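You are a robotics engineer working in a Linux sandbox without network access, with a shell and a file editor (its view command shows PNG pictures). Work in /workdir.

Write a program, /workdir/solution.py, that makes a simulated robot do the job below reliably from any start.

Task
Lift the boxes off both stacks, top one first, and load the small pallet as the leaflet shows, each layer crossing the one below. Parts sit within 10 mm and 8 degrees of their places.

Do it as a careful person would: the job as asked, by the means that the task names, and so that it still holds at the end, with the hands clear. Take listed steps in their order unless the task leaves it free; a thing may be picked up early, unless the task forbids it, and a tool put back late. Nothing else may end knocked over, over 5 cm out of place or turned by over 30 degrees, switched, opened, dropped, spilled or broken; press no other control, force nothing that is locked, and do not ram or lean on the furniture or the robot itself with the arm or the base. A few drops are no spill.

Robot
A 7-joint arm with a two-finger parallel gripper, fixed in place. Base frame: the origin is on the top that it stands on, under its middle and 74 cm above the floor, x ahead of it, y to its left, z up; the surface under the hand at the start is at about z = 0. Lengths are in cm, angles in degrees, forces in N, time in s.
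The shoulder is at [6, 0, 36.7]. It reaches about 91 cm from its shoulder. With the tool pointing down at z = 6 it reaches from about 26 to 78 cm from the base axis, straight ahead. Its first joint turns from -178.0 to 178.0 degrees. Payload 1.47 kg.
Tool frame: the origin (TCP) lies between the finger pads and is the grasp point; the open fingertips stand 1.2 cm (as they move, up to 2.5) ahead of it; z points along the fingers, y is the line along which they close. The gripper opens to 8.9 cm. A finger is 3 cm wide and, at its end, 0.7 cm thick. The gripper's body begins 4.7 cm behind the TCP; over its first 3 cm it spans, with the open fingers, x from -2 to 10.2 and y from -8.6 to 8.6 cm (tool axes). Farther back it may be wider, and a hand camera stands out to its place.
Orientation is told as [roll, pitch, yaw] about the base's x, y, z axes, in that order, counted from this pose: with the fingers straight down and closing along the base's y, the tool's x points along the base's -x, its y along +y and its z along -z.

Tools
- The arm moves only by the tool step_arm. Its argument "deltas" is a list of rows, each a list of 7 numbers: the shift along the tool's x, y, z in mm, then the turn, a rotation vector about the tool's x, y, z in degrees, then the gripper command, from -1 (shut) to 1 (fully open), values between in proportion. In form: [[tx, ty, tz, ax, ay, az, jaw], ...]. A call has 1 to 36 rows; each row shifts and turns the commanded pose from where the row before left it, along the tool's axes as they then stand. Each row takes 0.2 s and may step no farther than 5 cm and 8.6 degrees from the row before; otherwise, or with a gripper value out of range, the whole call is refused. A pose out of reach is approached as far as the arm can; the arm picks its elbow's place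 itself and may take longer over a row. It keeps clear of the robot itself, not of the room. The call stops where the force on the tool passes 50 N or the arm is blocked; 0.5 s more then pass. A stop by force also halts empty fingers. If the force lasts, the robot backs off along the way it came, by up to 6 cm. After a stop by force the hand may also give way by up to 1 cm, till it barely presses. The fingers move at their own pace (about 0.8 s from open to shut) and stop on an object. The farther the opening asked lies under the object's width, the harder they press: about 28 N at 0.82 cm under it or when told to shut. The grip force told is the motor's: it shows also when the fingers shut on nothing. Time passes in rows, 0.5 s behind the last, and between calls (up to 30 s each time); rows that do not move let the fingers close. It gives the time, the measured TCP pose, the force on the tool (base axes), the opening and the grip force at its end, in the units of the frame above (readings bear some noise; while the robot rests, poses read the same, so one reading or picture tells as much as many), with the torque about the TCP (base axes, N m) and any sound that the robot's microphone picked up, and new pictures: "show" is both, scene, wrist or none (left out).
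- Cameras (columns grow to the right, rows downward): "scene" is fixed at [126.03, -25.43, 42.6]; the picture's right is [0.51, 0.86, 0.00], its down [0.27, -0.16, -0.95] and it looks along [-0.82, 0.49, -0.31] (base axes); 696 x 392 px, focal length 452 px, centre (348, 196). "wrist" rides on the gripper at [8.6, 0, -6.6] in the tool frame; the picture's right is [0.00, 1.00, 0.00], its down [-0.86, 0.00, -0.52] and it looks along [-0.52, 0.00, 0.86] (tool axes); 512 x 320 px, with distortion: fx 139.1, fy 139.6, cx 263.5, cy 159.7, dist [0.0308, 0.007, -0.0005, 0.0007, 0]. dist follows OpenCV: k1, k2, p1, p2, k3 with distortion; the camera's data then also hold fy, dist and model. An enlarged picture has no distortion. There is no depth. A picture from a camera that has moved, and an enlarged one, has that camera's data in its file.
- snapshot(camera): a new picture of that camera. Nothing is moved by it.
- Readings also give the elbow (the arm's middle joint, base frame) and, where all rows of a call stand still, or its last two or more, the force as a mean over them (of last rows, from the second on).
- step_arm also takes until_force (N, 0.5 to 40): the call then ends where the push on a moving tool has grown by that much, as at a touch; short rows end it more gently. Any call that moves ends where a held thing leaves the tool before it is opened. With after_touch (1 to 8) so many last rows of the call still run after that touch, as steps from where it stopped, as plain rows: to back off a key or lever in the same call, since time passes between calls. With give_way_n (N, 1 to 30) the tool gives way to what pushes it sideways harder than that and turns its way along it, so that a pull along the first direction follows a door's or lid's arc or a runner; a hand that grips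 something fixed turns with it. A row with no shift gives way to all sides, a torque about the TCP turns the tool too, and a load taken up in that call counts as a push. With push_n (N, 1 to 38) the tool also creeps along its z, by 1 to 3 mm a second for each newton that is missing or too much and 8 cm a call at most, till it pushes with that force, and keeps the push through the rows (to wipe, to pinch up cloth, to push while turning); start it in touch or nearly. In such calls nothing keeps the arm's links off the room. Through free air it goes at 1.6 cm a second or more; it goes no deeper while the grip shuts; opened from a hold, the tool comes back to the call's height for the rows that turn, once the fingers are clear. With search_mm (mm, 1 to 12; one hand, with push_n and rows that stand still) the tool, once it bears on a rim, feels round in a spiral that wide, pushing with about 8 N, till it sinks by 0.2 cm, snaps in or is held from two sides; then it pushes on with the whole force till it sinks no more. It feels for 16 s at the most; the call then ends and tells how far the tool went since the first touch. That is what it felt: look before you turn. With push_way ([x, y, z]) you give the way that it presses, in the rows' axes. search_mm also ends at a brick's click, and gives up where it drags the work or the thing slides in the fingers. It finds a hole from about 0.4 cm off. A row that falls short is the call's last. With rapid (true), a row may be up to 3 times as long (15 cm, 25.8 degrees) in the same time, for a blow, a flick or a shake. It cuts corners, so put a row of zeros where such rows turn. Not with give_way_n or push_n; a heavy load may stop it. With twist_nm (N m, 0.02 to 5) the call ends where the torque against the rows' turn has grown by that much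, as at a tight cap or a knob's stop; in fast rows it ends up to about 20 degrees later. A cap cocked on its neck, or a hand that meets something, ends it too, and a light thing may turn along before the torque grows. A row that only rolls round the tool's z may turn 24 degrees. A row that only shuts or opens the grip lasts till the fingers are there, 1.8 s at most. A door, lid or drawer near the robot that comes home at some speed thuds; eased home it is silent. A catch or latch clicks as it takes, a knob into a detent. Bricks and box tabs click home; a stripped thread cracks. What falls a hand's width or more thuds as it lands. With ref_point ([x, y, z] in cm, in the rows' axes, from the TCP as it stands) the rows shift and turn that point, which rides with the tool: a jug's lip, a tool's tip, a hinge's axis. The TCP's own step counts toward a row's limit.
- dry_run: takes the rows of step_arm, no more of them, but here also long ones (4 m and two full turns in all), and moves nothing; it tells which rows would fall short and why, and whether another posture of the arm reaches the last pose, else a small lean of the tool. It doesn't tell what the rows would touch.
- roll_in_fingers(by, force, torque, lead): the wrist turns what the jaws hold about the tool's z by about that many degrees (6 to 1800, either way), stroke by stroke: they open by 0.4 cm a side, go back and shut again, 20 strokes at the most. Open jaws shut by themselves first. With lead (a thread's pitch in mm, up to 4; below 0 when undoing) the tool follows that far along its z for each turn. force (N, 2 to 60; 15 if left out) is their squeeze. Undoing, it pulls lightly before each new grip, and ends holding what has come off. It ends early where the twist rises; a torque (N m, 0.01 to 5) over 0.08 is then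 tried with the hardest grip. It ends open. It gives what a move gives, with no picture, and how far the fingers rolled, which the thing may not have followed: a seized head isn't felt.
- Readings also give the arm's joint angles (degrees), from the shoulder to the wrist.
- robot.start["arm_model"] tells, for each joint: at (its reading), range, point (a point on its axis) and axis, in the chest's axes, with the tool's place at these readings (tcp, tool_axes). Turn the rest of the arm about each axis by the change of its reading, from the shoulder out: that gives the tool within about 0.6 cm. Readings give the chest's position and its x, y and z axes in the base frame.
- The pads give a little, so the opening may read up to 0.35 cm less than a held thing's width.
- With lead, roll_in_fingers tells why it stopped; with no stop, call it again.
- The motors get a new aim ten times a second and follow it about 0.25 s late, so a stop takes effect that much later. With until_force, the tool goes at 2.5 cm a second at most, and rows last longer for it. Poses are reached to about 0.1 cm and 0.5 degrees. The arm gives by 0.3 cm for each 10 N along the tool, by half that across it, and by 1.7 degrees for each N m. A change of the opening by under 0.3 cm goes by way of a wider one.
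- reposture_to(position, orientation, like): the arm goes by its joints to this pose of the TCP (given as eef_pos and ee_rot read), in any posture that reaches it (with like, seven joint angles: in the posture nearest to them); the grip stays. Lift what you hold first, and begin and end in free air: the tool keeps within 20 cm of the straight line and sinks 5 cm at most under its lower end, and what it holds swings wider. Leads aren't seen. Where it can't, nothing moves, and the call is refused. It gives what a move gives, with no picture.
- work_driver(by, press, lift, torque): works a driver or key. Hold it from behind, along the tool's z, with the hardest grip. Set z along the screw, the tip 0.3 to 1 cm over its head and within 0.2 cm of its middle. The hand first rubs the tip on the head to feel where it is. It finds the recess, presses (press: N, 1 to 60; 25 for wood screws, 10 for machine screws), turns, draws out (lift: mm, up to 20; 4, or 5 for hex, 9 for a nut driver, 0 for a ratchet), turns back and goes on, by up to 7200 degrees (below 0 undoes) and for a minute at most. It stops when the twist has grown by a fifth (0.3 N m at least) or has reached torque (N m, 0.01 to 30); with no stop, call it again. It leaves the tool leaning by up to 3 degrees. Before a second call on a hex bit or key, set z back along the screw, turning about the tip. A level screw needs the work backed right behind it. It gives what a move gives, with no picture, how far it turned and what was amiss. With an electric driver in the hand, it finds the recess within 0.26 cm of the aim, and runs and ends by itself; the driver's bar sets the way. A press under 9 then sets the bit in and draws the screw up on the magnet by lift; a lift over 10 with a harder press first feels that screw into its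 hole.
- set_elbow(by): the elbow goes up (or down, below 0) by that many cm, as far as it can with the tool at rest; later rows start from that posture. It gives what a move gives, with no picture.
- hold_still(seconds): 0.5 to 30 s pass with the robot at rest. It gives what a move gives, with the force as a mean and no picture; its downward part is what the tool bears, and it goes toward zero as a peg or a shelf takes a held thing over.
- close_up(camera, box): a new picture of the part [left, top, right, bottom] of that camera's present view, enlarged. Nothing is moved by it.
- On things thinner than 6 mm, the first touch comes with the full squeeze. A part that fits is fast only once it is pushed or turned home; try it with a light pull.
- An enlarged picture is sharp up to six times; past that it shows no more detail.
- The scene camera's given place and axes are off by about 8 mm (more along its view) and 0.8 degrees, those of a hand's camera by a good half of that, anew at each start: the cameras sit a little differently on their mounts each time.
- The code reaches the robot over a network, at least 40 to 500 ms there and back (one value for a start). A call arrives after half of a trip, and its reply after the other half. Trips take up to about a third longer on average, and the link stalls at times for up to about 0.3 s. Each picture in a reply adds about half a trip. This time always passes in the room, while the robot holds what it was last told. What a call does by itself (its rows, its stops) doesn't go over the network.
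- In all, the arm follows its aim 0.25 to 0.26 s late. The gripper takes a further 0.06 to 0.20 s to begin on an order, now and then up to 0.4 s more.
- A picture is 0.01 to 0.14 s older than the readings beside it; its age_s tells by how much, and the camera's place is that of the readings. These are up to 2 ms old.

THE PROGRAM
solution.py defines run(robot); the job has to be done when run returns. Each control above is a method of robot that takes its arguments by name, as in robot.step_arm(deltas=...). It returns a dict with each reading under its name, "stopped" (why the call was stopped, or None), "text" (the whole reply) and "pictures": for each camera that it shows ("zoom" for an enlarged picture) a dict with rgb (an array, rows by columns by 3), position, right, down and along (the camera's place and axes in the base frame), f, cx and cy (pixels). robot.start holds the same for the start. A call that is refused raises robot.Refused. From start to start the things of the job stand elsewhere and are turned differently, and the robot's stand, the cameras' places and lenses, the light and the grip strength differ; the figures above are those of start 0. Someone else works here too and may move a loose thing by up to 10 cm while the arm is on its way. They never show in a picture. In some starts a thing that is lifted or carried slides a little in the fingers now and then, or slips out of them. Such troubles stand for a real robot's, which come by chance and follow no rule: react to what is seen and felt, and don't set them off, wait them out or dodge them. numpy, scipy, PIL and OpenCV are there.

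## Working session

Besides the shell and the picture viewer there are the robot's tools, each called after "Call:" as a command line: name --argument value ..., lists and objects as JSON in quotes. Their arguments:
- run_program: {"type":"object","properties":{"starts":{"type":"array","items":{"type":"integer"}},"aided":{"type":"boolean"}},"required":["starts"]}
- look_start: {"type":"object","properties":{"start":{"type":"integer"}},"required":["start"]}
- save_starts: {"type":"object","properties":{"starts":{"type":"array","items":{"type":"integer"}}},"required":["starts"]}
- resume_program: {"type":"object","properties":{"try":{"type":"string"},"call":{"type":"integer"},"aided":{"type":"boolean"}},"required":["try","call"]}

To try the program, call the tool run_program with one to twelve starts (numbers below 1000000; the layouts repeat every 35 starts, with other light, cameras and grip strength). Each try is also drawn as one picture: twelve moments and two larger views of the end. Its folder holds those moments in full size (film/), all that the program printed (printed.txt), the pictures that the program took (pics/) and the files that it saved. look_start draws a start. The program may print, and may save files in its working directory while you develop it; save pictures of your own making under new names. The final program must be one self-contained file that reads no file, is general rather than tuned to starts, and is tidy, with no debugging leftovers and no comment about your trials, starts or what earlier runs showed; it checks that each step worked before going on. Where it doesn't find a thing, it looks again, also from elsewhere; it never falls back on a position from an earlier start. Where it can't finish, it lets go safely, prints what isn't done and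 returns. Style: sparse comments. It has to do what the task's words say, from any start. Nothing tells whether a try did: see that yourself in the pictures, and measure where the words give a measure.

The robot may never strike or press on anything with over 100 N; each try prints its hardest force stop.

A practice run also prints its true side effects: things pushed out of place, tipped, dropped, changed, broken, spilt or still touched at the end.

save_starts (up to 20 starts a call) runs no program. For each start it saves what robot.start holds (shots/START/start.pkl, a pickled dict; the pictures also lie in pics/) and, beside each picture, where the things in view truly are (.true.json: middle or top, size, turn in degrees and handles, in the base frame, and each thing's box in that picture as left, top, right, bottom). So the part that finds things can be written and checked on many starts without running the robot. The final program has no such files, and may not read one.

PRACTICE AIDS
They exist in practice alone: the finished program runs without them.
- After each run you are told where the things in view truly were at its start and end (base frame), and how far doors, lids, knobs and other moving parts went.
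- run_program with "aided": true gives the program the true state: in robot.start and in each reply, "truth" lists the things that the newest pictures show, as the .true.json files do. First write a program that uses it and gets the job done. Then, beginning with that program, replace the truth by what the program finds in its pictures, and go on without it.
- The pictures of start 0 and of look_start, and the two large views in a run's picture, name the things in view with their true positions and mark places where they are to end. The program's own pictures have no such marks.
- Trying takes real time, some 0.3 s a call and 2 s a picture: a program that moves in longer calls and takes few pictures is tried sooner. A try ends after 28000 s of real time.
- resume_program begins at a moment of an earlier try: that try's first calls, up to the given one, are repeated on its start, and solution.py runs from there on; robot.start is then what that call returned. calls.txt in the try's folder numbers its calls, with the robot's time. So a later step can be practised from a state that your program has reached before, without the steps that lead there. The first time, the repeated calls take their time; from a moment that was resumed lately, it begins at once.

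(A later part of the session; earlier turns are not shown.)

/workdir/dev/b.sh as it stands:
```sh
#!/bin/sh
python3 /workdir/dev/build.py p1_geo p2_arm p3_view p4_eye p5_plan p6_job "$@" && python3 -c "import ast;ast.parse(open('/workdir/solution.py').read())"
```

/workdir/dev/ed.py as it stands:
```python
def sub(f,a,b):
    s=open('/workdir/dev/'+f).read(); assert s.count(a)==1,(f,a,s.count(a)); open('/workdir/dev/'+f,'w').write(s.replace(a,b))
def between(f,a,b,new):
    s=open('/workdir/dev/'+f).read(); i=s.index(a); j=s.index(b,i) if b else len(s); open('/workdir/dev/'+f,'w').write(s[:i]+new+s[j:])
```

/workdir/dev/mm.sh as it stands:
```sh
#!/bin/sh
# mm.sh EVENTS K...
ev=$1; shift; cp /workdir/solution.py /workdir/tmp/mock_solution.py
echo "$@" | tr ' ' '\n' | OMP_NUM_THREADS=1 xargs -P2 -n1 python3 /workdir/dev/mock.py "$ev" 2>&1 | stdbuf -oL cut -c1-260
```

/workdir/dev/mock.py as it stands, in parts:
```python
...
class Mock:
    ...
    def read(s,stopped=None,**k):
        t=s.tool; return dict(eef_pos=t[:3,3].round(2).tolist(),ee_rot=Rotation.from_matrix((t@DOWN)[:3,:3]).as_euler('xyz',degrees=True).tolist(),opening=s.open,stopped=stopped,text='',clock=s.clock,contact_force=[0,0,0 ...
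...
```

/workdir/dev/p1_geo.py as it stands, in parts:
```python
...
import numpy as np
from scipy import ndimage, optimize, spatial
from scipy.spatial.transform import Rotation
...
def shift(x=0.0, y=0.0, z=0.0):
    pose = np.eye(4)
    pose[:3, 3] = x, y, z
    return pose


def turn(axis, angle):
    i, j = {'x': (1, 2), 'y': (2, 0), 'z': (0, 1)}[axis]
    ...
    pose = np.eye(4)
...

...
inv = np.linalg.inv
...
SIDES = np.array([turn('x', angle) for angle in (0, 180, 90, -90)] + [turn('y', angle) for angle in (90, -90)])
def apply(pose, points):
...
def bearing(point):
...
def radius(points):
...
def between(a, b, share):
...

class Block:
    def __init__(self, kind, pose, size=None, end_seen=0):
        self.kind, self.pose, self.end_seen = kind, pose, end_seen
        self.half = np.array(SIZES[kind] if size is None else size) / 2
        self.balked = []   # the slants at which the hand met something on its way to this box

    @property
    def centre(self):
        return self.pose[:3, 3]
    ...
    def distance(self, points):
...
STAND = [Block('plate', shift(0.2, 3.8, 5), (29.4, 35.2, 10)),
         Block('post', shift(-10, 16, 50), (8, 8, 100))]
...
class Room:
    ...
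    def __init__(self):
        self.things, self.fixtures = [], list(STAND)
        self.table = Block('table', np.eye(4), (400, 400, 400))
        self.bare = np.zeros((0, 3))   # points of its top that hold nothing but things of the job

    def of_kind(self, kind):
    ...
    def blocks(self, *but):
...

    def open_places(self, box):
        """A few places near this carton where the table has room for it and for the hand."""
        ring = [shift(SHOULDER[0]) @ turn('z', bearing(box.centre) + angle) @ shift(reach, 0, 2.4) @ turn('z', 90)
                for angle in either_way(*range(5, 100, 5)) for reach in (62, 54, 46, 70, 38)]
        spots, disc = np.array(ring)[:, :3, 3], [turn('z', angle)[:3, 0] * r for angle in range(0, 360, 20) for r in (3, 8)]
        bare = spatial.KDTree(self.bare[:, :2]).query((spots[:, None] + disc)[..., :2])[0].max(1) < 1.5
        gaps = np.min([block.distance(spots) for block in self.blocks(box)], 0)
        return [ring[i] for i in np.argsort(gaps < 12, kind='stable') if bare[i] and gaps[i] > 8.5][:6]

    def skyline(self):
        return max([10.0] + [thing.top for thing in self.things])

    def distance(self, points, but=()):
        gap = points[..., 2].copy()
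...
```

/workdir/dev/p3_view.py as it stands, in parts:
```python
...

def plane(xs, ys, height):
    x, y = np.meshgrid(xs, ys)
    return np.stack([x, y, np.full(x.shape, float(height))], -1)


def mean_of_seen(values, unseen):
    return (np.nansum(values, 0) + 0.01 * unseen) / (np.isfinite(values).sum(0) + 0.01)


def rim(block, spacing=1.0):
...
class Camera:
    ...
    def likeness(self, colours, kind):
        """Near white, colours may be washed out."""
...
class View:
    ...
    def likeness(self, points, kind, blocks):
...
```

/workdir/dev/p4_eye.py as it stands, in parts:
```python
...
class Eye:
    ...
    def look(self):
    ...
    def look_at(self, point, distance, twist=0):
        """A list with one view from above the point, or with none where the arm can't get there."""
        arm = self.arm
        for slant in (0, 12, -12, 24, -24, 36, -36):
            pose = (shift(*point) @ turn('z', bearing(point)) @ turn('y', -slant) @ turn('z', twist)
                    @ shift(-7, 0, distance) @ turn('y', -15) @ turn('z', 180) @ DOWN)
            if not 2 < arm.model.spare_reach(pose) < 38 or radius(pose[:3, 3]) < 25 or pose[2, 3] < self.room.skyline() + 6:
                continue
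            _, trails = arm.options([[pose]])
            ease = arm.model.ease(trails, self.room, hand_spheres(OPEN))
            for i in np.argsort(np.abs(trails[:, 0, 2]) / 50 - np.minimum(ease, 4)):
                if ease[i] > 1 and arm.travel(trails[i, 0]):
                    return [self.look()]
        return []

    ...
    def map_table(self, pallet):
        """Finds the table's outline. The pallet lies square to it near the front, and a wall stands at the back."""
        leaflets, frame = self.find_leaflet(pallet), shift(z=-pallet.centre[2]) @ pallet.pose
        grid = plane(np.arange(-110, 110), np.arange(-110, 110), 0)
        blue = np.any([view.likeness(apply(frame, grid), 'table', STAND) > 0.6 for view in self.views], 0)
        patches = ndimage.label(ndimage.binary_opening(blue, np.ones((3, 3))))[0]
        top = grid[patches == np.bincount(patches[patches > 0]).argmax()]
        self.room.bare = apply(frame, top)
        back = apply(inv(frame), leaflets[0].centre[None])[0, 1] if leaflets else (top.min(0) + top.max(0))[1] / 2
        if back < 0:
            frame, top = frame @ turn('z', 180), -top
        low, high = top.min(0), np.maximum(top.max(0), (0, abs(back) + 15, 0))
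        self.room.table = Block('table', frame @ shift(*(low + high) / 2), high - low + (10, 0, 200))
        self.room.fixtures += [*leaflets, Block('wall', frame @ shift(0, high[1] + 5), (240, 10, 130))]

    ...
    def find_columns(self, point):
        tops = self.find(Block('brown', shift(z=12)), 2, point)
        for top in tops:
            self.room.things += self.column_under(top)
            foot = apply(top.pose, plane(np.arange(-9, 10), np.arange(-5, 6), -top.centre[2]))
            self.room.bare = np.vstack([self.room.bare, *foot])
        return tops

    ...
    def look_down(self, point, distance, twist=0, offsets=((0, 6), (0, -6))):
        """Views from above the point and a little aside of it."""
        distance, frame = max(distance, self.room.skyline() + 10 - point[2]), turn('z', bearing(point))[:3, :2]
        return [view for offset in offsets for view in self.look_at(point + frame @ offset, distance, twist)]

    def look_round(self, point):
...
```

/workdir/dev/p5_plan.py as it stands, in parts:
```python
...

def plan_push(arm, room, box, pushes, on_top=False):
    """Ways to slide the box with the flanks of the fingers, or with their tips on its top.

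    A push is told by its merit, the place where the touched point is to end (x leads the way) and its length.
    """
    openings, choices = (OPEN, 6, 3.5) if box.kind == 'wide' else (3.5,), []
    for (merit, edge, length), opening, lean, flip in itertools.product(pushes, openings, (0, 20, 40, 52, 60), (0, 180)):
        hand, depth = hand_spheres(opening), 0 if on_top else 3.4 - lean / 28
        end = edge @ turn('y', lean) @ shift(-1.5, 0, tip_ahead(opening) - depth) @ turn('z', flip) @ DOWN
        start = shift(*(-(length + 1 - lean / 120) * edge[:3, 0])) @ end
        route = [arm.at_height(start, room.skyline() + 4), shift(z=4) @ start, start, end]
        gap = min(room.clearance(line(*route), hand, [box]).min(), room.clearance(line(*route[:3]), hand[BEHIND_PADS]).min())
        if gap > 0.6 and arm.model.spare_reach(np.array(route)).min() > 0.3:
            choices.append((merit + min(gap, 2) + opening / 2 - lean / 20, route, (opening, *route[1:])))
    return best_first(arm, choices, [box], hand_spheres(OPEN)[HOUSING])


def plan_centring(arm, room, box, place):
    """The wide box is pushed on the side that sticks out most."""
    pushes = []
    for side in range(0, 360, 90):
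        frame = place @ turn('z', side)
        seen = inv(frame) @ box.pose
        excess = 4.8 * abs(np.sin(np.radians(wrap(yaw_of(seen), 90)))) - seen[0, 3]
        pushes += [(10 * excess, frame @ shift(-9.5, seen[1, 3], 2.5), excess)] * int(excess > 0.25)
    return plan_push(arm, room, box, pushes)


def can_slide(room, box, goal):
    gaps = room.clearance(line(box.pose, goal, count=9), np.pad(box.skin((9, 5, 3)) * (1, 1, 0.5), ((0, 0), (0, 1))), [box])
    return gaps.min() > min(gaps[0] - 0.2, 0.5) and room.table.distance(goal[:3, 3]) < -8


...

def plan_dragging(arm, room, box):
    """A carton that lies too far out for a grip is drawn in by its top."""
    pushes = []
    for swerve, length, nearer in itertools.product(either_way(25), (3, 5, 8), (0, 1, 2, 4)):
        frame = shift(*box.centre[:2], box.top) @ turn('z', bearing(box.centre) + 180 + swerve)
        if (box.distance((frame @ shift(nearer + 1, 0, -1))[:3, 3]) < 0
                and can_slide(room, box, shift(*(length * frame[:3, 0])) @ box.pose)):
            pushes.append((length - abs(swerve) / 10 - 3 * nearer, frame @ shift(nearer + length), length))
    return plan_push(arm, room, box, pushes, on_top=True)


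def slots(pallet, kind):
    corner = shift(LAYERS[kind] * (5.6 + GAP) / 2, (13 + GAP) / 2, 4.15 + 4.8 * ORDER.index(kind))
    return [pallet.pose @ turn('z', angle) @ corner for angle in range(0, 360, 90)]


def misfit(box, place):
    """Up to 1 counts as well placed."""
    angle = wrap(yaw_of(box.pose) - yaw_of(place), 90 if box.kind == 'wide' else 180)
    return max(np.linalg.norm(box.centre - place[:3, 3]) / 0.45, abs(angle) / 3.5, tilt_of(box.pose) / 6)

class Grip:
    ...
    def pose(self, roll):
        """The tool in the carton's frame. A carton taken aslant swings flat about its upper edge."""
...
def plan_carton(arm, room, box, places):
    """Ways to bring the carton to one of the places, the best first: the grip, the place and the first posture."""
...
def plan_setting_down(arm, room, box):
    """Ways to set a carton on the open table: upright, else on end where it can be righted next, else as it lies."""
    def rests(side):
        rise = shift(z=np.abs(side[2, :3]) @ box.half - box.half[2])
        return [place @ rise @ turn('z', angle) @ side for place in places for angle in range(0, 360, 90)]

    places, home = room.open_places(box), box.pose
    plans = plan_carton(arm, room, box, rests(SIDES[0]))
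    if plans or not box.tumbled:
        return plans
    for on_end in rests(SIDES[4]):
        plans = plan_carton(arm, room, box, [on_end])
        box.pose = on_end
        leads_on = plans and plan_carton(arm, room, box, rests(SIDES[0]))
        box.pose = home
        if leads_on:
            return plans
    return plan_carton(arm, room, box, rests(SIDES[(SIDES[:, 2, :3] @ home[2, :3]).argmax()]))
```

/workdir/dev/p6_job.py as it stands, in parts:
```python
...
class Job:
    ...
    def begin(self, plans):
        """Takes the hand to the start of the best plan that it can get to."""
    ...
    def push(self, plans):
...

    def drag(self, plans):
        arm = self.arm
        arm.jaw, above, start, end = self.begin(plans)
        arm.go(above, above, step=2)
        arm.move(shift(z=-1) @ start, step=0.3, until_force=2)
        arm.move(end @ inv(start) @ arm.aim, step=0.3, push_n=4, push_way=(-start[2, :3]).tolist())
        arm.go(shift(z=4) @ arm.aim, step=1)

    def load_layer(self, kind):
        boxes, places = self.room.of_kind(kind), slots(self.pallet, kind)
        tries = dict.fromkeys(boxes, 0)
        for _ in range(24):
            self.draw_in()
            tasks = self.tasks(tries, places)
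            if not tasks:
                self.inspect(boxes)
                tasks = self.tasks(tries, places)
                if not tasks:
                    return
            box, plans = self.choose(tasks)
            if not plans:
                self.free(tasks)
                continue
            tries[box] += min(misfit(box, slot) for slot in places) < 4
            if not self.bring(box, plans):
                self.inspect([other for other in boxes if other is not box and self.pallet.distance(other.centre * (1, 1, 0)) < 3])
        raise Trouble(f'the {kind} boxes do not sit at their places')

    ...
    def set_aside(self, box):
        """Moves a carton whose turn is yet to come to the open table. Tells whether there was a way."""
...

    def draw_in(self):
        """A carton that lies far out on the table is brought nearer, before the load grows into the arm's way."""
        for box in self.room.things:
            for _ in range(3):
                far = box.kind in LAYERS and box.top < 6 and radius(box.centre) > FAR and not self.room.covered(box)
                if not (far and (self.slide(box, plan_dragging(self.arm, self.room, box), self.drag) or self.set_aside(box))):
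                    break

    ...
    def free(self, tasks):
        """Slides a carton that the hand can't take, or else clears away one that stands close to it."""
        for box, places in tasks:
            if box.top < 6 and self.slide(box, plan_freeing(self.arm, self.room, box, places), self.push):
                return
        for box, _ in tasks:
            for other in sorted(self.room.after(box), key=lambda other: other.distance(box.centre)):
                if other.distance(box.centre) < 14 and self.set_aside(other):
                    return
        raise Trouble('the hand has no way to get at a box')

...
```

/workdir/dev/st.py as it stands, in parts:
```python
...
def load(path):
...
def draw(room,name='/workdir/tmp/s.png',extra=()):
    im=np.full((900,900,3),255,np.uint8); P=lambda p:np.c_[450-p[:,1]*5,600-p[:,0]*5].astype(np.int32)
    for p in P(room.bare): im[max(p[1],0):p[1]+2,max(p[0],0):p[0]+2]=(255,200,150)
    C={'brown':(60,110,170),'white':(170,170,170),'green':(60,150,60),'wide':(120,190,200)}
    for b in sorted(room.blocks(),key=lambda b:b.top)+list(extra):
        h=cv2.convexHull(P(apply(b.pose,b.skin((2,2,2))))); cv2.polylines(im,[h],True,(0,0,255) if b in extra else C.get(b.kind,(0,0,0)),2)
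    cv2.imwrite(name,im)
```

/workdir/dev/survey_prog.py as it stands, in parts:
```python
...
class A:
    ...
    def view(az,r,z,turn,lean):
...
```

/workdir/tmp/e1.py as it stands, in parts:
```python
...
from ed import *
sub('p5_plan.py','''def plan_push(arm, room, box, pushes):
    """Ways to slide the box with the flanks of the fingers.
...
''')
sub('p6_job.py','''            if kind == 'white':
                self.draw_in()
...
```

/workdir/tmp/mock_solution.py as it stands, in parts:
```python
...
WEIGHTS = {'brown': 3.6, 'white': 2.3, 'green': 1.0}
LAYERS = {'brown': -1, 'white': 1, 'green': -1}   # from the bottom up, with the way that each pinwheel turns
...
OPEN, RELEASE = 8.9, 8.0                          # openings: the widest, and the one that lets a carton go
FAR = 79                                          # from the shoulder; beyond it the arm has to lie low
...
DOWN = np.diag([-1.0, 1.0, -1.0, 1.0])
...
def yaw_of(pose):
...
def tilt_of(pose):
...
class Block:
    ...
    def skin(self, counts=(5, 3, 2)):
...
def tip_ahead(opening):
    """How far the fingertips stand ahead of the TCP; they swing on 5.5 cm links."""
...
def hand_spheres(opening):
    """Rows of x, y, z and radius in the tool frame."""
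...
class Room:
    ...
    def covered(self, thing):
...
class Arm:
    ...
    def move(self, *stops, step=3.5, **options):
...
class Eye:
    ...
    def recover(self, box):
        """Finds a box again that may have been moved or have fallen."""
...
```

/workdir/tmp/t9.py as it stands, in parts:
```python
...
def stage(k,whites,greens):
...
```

View /workdir/runs/027_start208/film.png

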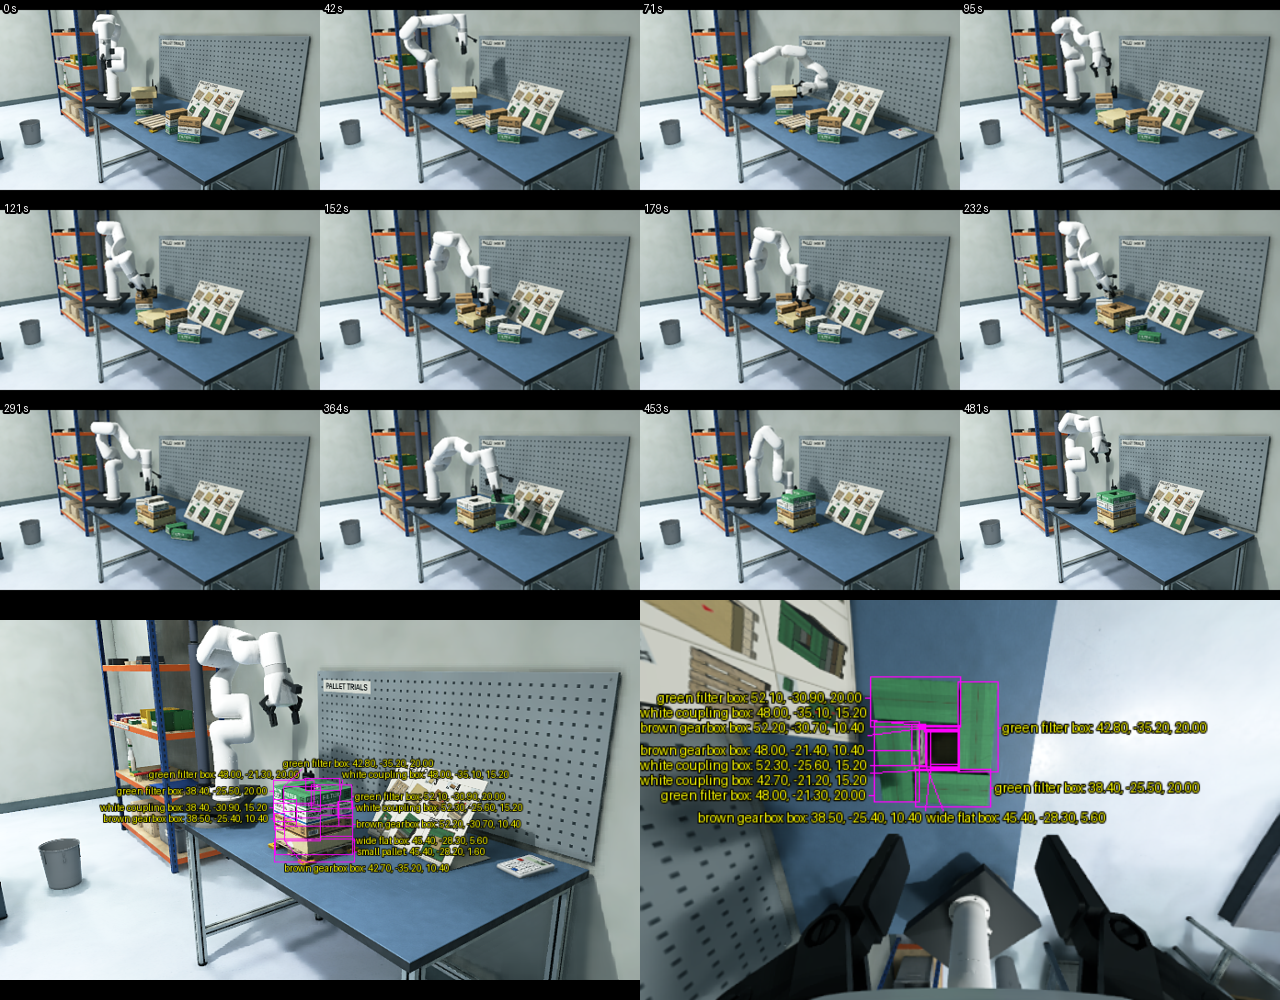

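```bash
cd /workdir/dev; pkill -f mm.sh; pkill xargs; pkill -f mock.py; python3 - <<'EOF'
from ed import *
sub('p3_view.py','''def plane(xs, ys, height):
    x, y = np.meshgrid(xs, ys)
    return np.stack([x, y, np.full(x.shape, float(height))], -1)


''','')
sub('p1_geo.py','''class Block:''','''def plane(xs, ys, height):
    x, y = np.meshgrid(xs, ys)
    return np.stack([x, y, np.full(x.shape, float(height))], -1)


GROUND = plane(np.arange(-130, 130), np.arange(-130, 130), 0)


class Block:''')
sub('p1_geo.py','''        self.bare = np.zeros((0, 3))   # points of its top that hold nothing but things of the job
''','''        self.bare = np.zeros(GROUND.shape[:2], bool)   # where its top has been seen
''')
between('p1_geo.py','''    def open_places(self, box):''','''    def skyline''','''    def open_places(self, box):
        """A few places where the table has room for this carton and for the hand, the roomiest first."""
        spots = GROUND[ndimage.distance_transform_edt(ndimage.binary_dilation(self.bare)) > 8] + (0, 0, 2.4)
        spots = spots[(np.abs(radius(spots) - 54) < 18) & (self.table.distance(spots) < -10)]
        below, above = (np.min([block.distance(spots + (0, 0, z)) for block in self.blocks(box)], 0) for z in (0, 18))
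        merit = np.minimum(below, 14) + np.minimum(above, 24) / 2 - box.distance(spots) / 25 - np.abs(radius(spots) - 54) / 8
        spots, places = spots[np.argsort(-merit)][below[np.argsort(-merit)] > 8.5], []
        while len(spots) and len(places) < 6:
            places.append(shift(*spots[0]) @ turn('z', bearing(spots[0])))
            spots = spots[np.linalg.norm(spots - spots[0], axis=1) > 8]
        return places

''')
sub('p1_geo.py','from scipy import ndimage, optimize, spatial','from scipy import ndimage, optimize')
sub('p4_eye.py','''                    return [self.look()]
''','''                    view = self.look()
                    self.room.bare |= view.likeness(GROUND, 'table', STAND) > 0.6
                    return [view]
''')
between('p4_eye.py','''        grid = plane(np.arange(-110, 110)''','''        back = apply''','''        patches = ndimage.label(ndimage.binary_opening(self.room.bare, np.ones((3, 3))))[0]
        top = apply(inv(frame), GROUND[patches == np.bincount(patches[patches > 0]).argmax()])
''')
sub('p4_eye.py','''            foot = apply(top.pose, plane(np.arange(-9, 10), np.arange(-5, 6), -top.centre[2]))
            self.room.bare = np.vstack([self.room.bare, *foot])
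''','')
sub('p5_plan.py','''    return plan_carton(arm, room, box, rests(SIDES[(SIDES[:, 2, :3] @ home[2, :3]).argmax()]))
''','''    elsewhere = [pose for pose in rests(SIDES[(SIDES[:, 2, :3] @ home[2, :3]).argmax()]) if box.distance(pose[:3, 3]) > 5]
    return plan_carton(arm, room, box, elsewhere[:8]) or plan_carton(arm, room, box, elsewhere[8:])
''')
sub('st.py','for p in P(room.bare): im[max(p[1],0):p[1]+2,max(p[0],0):p[0]+2]=(255,200,150)','for p in P(GROUND[room.bare]).clip(0,898): im[p[1]:p[1]+2,p[0]:p[0]+2]=(255,200,150)')
EOF
grep -n "spatial\|bare" p*.py | cut -c1-120; sed -n '/def map_table/,/wall/p' p4_eye.py | head -3; sed -n '/def find_pallet/,/balance/p' p4_eye.py
```

```text
p1_geo.py:12:from scipy.spatial.transform import Rotation
p1_geo.py:194:        self.bare = np.zeros(GROUND.shape[:2], bool)   # where its top has been seen
p1_geo.py:215:        spots = GROUND[ndimage.distance_transform_edt(ndimage.binary_dilation(self.bare)) > 8] + (0, 0, 2.
p4_eye.py:30:                    self.room.bare |= view.likeness(GROUND, 'table', STAND) > 0.6
p4_eye.py:91:        patches = ndimage.label(ndimage.binary_opening(self.room.bare, np.ones((3, 3))))[0]
    def map_table(self, pallet):
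        """Finds the table's outline. The pallet lies square to it near the front, and a wall stands at the back."""
    def find_pallet(self):
        """Finds the pallet, and from several views of it how the camera sits on its mount."""
        ahead = shift(SHOULDER[0]) @ turn('z', bearing(self.arm.pose[:3, 3])) @ shift(48)
        for first in self.sweep(ahead[:3, 3]):
            self.camera.balance(first.image)
```

```bash
cd /workdir/dev; python3 - <<'EOF'
from ed import *
sub('p4_eye.py','''                    view = self.look()
                    self.room.bare |= view.likeness(GROUND, 'table', STAND) > 0.6
                    return [view]
''','''                    return [self.look()]
''')
sub('p4_eye.py','''    def map_table(self, pallet):''','''    def note_table(self, views):
        for view in views:
            self.room.bare |= view.likeness(GROUND, 'table', STAND) > 0.6

    def map_table(self, pallet):''')
sub('p4_eye.py','''        patches = ndimage.label''','''        self.note_table(self.views)
        patches = ndimage.label''')
sub('p4_eye.py','''        return [view for offset in offsets for view in self.look_at(point + frame @ offset, distance, twist)]
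''','''        views = [view for offset in offsets for view in self.look_at(point + frame @ offset, distance, twist)]
        self.note_table(views)
        return views
''')
EOF
rm -f ../tmp/m*/state*.pkl; sh b.sh x_dev x_drop; nohup ./mm.sh "{}" 5 13 2 16 7 20 31 24 > /workdir/tmp/all.txt 2>&1 & sleep 575; cat /workdir/tmp/all.txt
```

```text
Stopped: the hand has no way to get at a box. Not done: loading the brown, white, green boxes.
5 94s worst 39.88 troubles 2 push 0 []
2 84s worst 0.36 troubles 0 push 0 []
Stopped: the hand has no way to get at a box. Not done: loading the white, green boxes.
13 206s worst 48.22 troubles 3 push 0 []
7 262s worst 0.56 troubles 2 push 3 []
16 361s worst 0.28 troubles 3 push 0 []
```

```bash
cd /workdir/dev; ls ../tmp/m5 ../tmp/m13 | tr '\n' ' '; grep -v "<" ../tmp/m13/log.txt | grep -vE "recover|span 26|inspect" | tail -12 | cut -c1-140; cat > /workdir/tmp/t5.py <<'EOF'
exec(open('/workdir/dev/st.py').read())
ims=[]
for f in sys.argv[1:]:
    f=max(glob.glob(f'/workdir/tmp/m{f}/state*.pkl'),key=lambda n:int(n.split('state')[1][:-4])) if f.isdigit() else f
    arm,room,tasks=load(f); box=tasks[0][0]; pl=room.open_places(box)
    print(box.kind,box.centre,box.pose[2,:3],len(pl)); draw(room,extra=[Block('brown',p) for p in pl]); ims.append(cv2.imread('/workdir/tmp/s.png')[100:800,50:850])
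cv2.imwrite('/workdir/tmp/s.png',cv2.resize(np.hstack(ims),None,fx=.75,fy=.75,interpolation=cv2.INTER_AREA))
EOF
OMP_NUM_THREADS=1 python3 /workdir/tmp/t5.py 5 13
```

```text
../tmp/m13: log.txt pics.pkl state182.pkl state218.pkl state249.pkl state271.pkl state396.pkl state418.pkl state441.pkl state466.pkl  ../tmp/m5: log.txt pics.pkl state154.pkl state175.pkl state199.pkl state221.pkl 356 carry_carton white [32.9  -2.99  7.2 ] o0 R0 p-15 -> [49.33 19.62] q [-14 -14  -1 150   9  58  25]
371 DROPPED high white [36.72  4.21 22.89]
371 !! TROUBLE dropped for practice |  [37.65, 3.31, 27.72] o 0.0 F [0, 0, 0] 
371 let_go 
391     hunt white pic [66, 67, 68, 69, 70] span 4 score 0.73 [36.27  4.47  2.56] up [-0.02  0.02  1.  ] err 0.20 [-0.06 -0.11  0.16] yaw 0.
399 carry_carton white [66.92 23.61  7.2 ] o0 R0 p-0 -> [39.78 23.93] q [ 21  42   0  74   0  63 -55]
421 carry_carton white [26.29 -9.61  7.2 ] o-1.8 R0 p-15 -> [45.01 10.07] q [-31 -18   0 153   4  60  11]
444 carry_carton green [32.9  -2.99  2.4 ] o-4.5 R0 p-15 -> [  6. -38.] q [-18  -7   0 142   8  58  22]
467 !! TROUBLE the hand has no way to get at a box |  [6.0, -45.13, 11.41] o 8.0 F [0, 0, 0] 
467 let_go 
471 VERDICT pallet [-0.  0.] w 0.04/0 | b 0.18/0 0.18/0 0.20/0 0.15/0 | w 0.19/0 0.19/0 0.20/0 10.31/90 | g 48.22/90 41.53/0 37.22/31 39.24/
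471 END cpu 205 pics 85 ['white', 'green'] mount [-0.    0.02 -0.  ] [0.02 0.   0.01] cast [-0.  0.] [('leaflet', array([32.35, 41.5 , 13.3 
brown [32.4  -8.55  2.4 ] [0. 0. 1.] 6
white [36.34  4.57  2.4 ] [0. 0. 1.] 6
```

View /workdir/tmp/s.png

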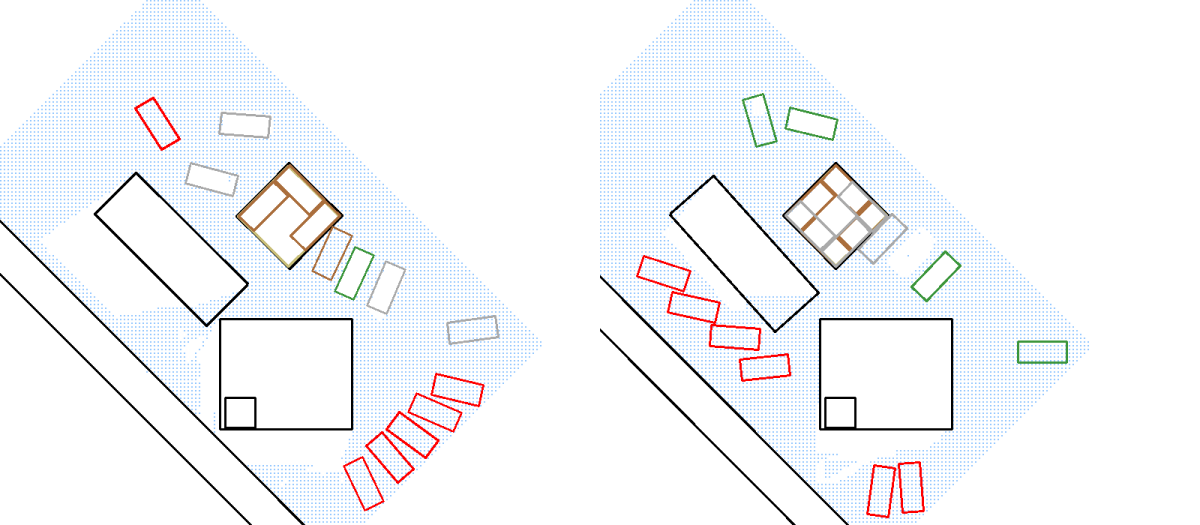

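```bash
cd /workdir/dev; cat /workdir/tmp/all.txt | tail -3; pkill -f mm.sh; pkill xargs; pkill -f mock.py; python3 - <<'EOF'
from ed import *
between('p5_plan.py','def plan_push(','''        start = shift(*(-(length + 1''','''def plan_sliding(arm, room, box, pushes):
    """Ways to slide a box: the wide one with the flanks of the fingers, a carton with their tips on its top.

    A push is told by its merit, the place where the touched point is to end (x leads the way) and its length.
    """
    openings, choices = (OPEN, 6, 3.5) if box.kind == 'wide' else (3.5,), []
    for (merit, point, length), opening, lean, flip in itertools.product(pushes, openings, (0, 20, 40, 52, 60), (0, 180)):
        hand, depth = hand_spheres(opening), 3.4 - lean / 28 if box.kind == 'wide' else 0
        end = point @ turn('y', lean) @ shift(-1.5, 0, tip_ahead(opening) - depth) @ turn('z', flip) @ DOWN
''')
sub('p5_plan.py','* edge[:3, 0])) @ end','* point[:3, 0])) @ end')
sub('p5_plan.py','''int(excess > 0.25)
    return plan_push(''','''int(excess > 0.25)
    return plan_sliding(''')
between('p5_plan.py','def can_slide(','def slots(','''def plan_dragging(arm, room, box):
    """A carton on the table is drawn to where the hand has more room or more reach."""
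    def gap(way, height=2.6):
        return room.distance(apply(box.pose, box.skin((9, 5, 3))) * (1, 1, 0) + way + (0, 0, height), [box]).min()

    def comfort(way):
        return gap(way) + min(gap(way, 12), 9) / 2 - max(0, abs(radius(box.centre + way) - 52) - 20)

    pushes = []
    for heading, length in itertools.product(range(0, 360, 30), (3, 5, 8, 12)):
        frame = shift(*box.centre[:2], box.top) @ turn('z', yaw_of(box.pose) + heading)
        way = length * frame[:3, 0]
        gain, narrowest = comfort(way) - comfort(0) - length / 10, min(gap(way * i / 6) for i in range(7))
        if gain > 0.5 and narrowest > min(gap(0) - 0.2, 0.5) and room.table.distance(box.centre + way) < -10:
            pushes += [(gain - 2 * ahead, frame @ shift(ahead + length), length) for ahead in (0, 1, 2, 4)
                       if box.distance((frame @ shift(ahead + 1, 0, -1))[:3, 3]) < 0]
    return plan_sliding(arm, room, box, sorted(pushes, key=lambda push: -push[0])[:50]) if box.top < 6 else []


''')
between('p6_job.py','''    def drag(self, plans):''','''    def load_layer(''','')
between('p6_job.py','''    def draw_in(self):''','''        for box, _ in tasks:
            for other''','''    def drag(self, box):
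        """Draws a carton to a better spot by its top. Tells whether there was a way."""
        arm, plans = self.arm, plan_dragging(self.arm, self.room, box)
        if not plans:
            return False
        arm.jaw, above, start, end = self.begin(plans)
        if arm.move(above, above, step=2) and not arm.move(shift(z=-1) @ start, step=0.3, until_force=2):
            arm.move(end @ inv(start) @ arm.aim, step=0.3, push_n=3 + 1.5 * WEIGHTS[box.kind],
                     push_way=(-start[2, :3]).tolist())
            box.pose = end @ inv(start) @ box.pose
        arm.move(shift(z=4) @ arm.aim, step=1)
        self.eye.recover(box)
        return True

    def draw_in(self):
        """A carton that lies far out on the table is brought nearer, before the load grows into the arm's way."""
        for box in self.room.things:
            for _ in range(3):
                far = box.kind in LAYERS and box.top < 6 and radius(box.centre) > FAR and not self.room.covered(box)
                if not (far and (self.drag(box) or self.set_aside(box))):
                    break

    def free(self, tasks):
        """Drags a carton that the hand can't take, or else clears away one that stands close to it."""
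        if any(self.drag(box) for box, _ in tasks):
            return
''')
EOF
cat > /workdir/tmp/t10.py <<'EOF'
exec(open('/workdir/tmp/t9.py').read().split("if __name__=='__main__':\n  for whites")[0])
def tell(arm,room,box):
    t=time.time(); pl=plan_dragging(arm,room,box)
    if not pl: return '--- %.1fs'%(time.time()-t)
    o,a,s,e=pl[0][0]; return 'way %s lean%.0f r%.0f %.1fs'%((e-s)[:2,3].round(1),180-tilt_of(s),radius(box.centre+(e-s)[:3,3]),time.time()-t)
for f in ('m5/state199','m5/state221','m13/state396','m13/state466'):
    arm,room,tasks=load('/workdir/tmp/'+f+'.pkl'); box=[b for b,_ in tasks if b.top<6][0]; print(f,tell(arm,room,box))
for k,w,g in((22,3,0),(22,4,1),(29,2,0)):
  arm,room,P,box,places=stage(k,w,g); print(k,w,g)
  for r in (82.4,84,86):
    out=[]
    for yaw in (90,70,0):
        box.pose=shift(6)@turn('z',10.6)@shift(r,0,2.4)@turn('z',yaw); out.append(tell(arm,room,box))
    print(r,*out,sep=' | ')
EOF
export OMP_NUM_THREADS=1; timeout 550 python3 /workdir/tmp/t10.py
```

```text
Stopped: a move ended short (out of reach). Not done: loading the white, green boxes.
31 207s worst 37.76 troubles 4 push 1 []
20 299s worst 0.28 troubles 3 push 0 []
m5/state199 --- 0.5s
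m5/state221 --- 0.4s
m13/state396 way [ 1.  -3.4] lean60 r31 1.0s
m13/state466 way [ 2.3 -8.2] lean60 r33 1.9s
22 3 0
82.4 | way [-5.3  1.9] lean40 r78 1.8s | way [-8.  -9.7] lean52 r73 1.9s | way [-3.5  1.2] lean40 r79 1.3s
84 | way [-3.4  1.2] lean52 r81 1.7s | way [-5.6  0.9] lean40 r79 1.9s | way [-3.4  1.2] lean52 r81 1.7s
86 | way [-5.3  1.8] lean52 r81 1.8s | way [-3.5  0.6] lean52 r83 1.7s | way [-5.3  1.8] lean52 r81 1.7s
22 4 1
82.4 | way [-9.6 -8.2] lean40 r72 2.0s | way [-8.  -9.7] lean52 r73 1.9s | way [-9.6 -8.2] lean40 r72 2.1s
84 | way [-9.6 -8.2] lean40 r73 1.9s | way [-8.  -9.7] lean52 r75 2.0s | way [-9.6 -8.2] lean40 r73 2.0s
86 | --- 1.9s | way [-7.9 -9.7] lean60 r77 1.7s | --- 1.8s
29 2 0
82.4 | way [-3.5  1.2] lean40 r79 1.2s | way [-3.6  0.6] lean40 r79 1.4s | --- 0.5s
84 | way [-3.4  1.2] lean52 r81 1.9s | way [-3.6  0.6] lean40 r81 1.8s | --- 0.4s
86 | way [-5.3  1.8] lean52 r81 2.0s | way [-3.5  0.6] lean52 r83 1.9s | way [-3.4  1.2] lean52 r83 1.4s
```

```bash
cd /workdir/dev; grep -v "<" ../tmp/m31/log.txt | grep -vE "span 26|inspect" | tail -18 | cut -c1-210
```

```text
369 !! TROUBLE dropped for practice |  [39.97, -27.04, 24.0] o 0.0 F [0, 0, 0] 
369 let_go 
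371 recover 
391     hunt white pic [69, 70, 71, 72, 73] span 4 score 0.74 [ 40.89 -33.01   6.78] up [-1.  0. -0.] err 0.30 [-0.11 -0.01  0.28] yaw -40.7 tilt 90/90
399 turn_carton 
414       stop:  [43.77, -11.4, 17.43] goal [ 43.75 -11.39  17.4 ] F [0, 0, 0] o 5.6 
414 !! TROUBLE a move ended short (out of reach) |  [43.77, -11.4, 17.43] o 5.6 F [0, 0, 0] 
414 let_go 
420       stop: force [40.26, -10.14, 3.94] goal [ 43.77 -11.4    3.  ] F [0, 0, 0] o 5.6 
421       stop: force [40.43, -9.83, 4.3] goal [42.22 -6.38  8.18] F [0, 0, 0] o 8.0 
421 recover 
423       stop:  [41.5, -10.34, 21.66] goal [40.43 -9.83 21.7 ] F [0, 0, 0] o 8.9 
423 !! TROUBLE a move ended short (out of reach) |  [41.5, -10.34, 21.66] o 8.9 F [0, 0, 0] 
423 let_go 
425       stop:  [43.46, -6.58, 25.9] goal [43.46 -6.58 25.9 ] F [0, 0, 0] o 8.9 
428       stop:  [43.98, -6.74, 35.94] goal [43.46 -6.58 36.  ] F [0, 0, 0] o 8.9 
428 VERDICT pallet [-0.  0.] w 0.35/0 | b 0.19/0 0.20/0 0.19/0 0.15/0 | w 10.40/90 14.65/0 10.32/90 0.17/0 | g 37.76/87 31.53/3 34.60/72 31.55/18
428 END cpu 202 pics 76 ['white', 'green'] mount [ 0.01  0.   -0.  ] [-0.   -0.01  0.  ] cast [-0.  0.] [('leaflet', array([-0.52, 48.01, 13.3 ]), array([42. , 30.5,  0.4])), ('wall', array([-32.02,  32.02,   0
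```

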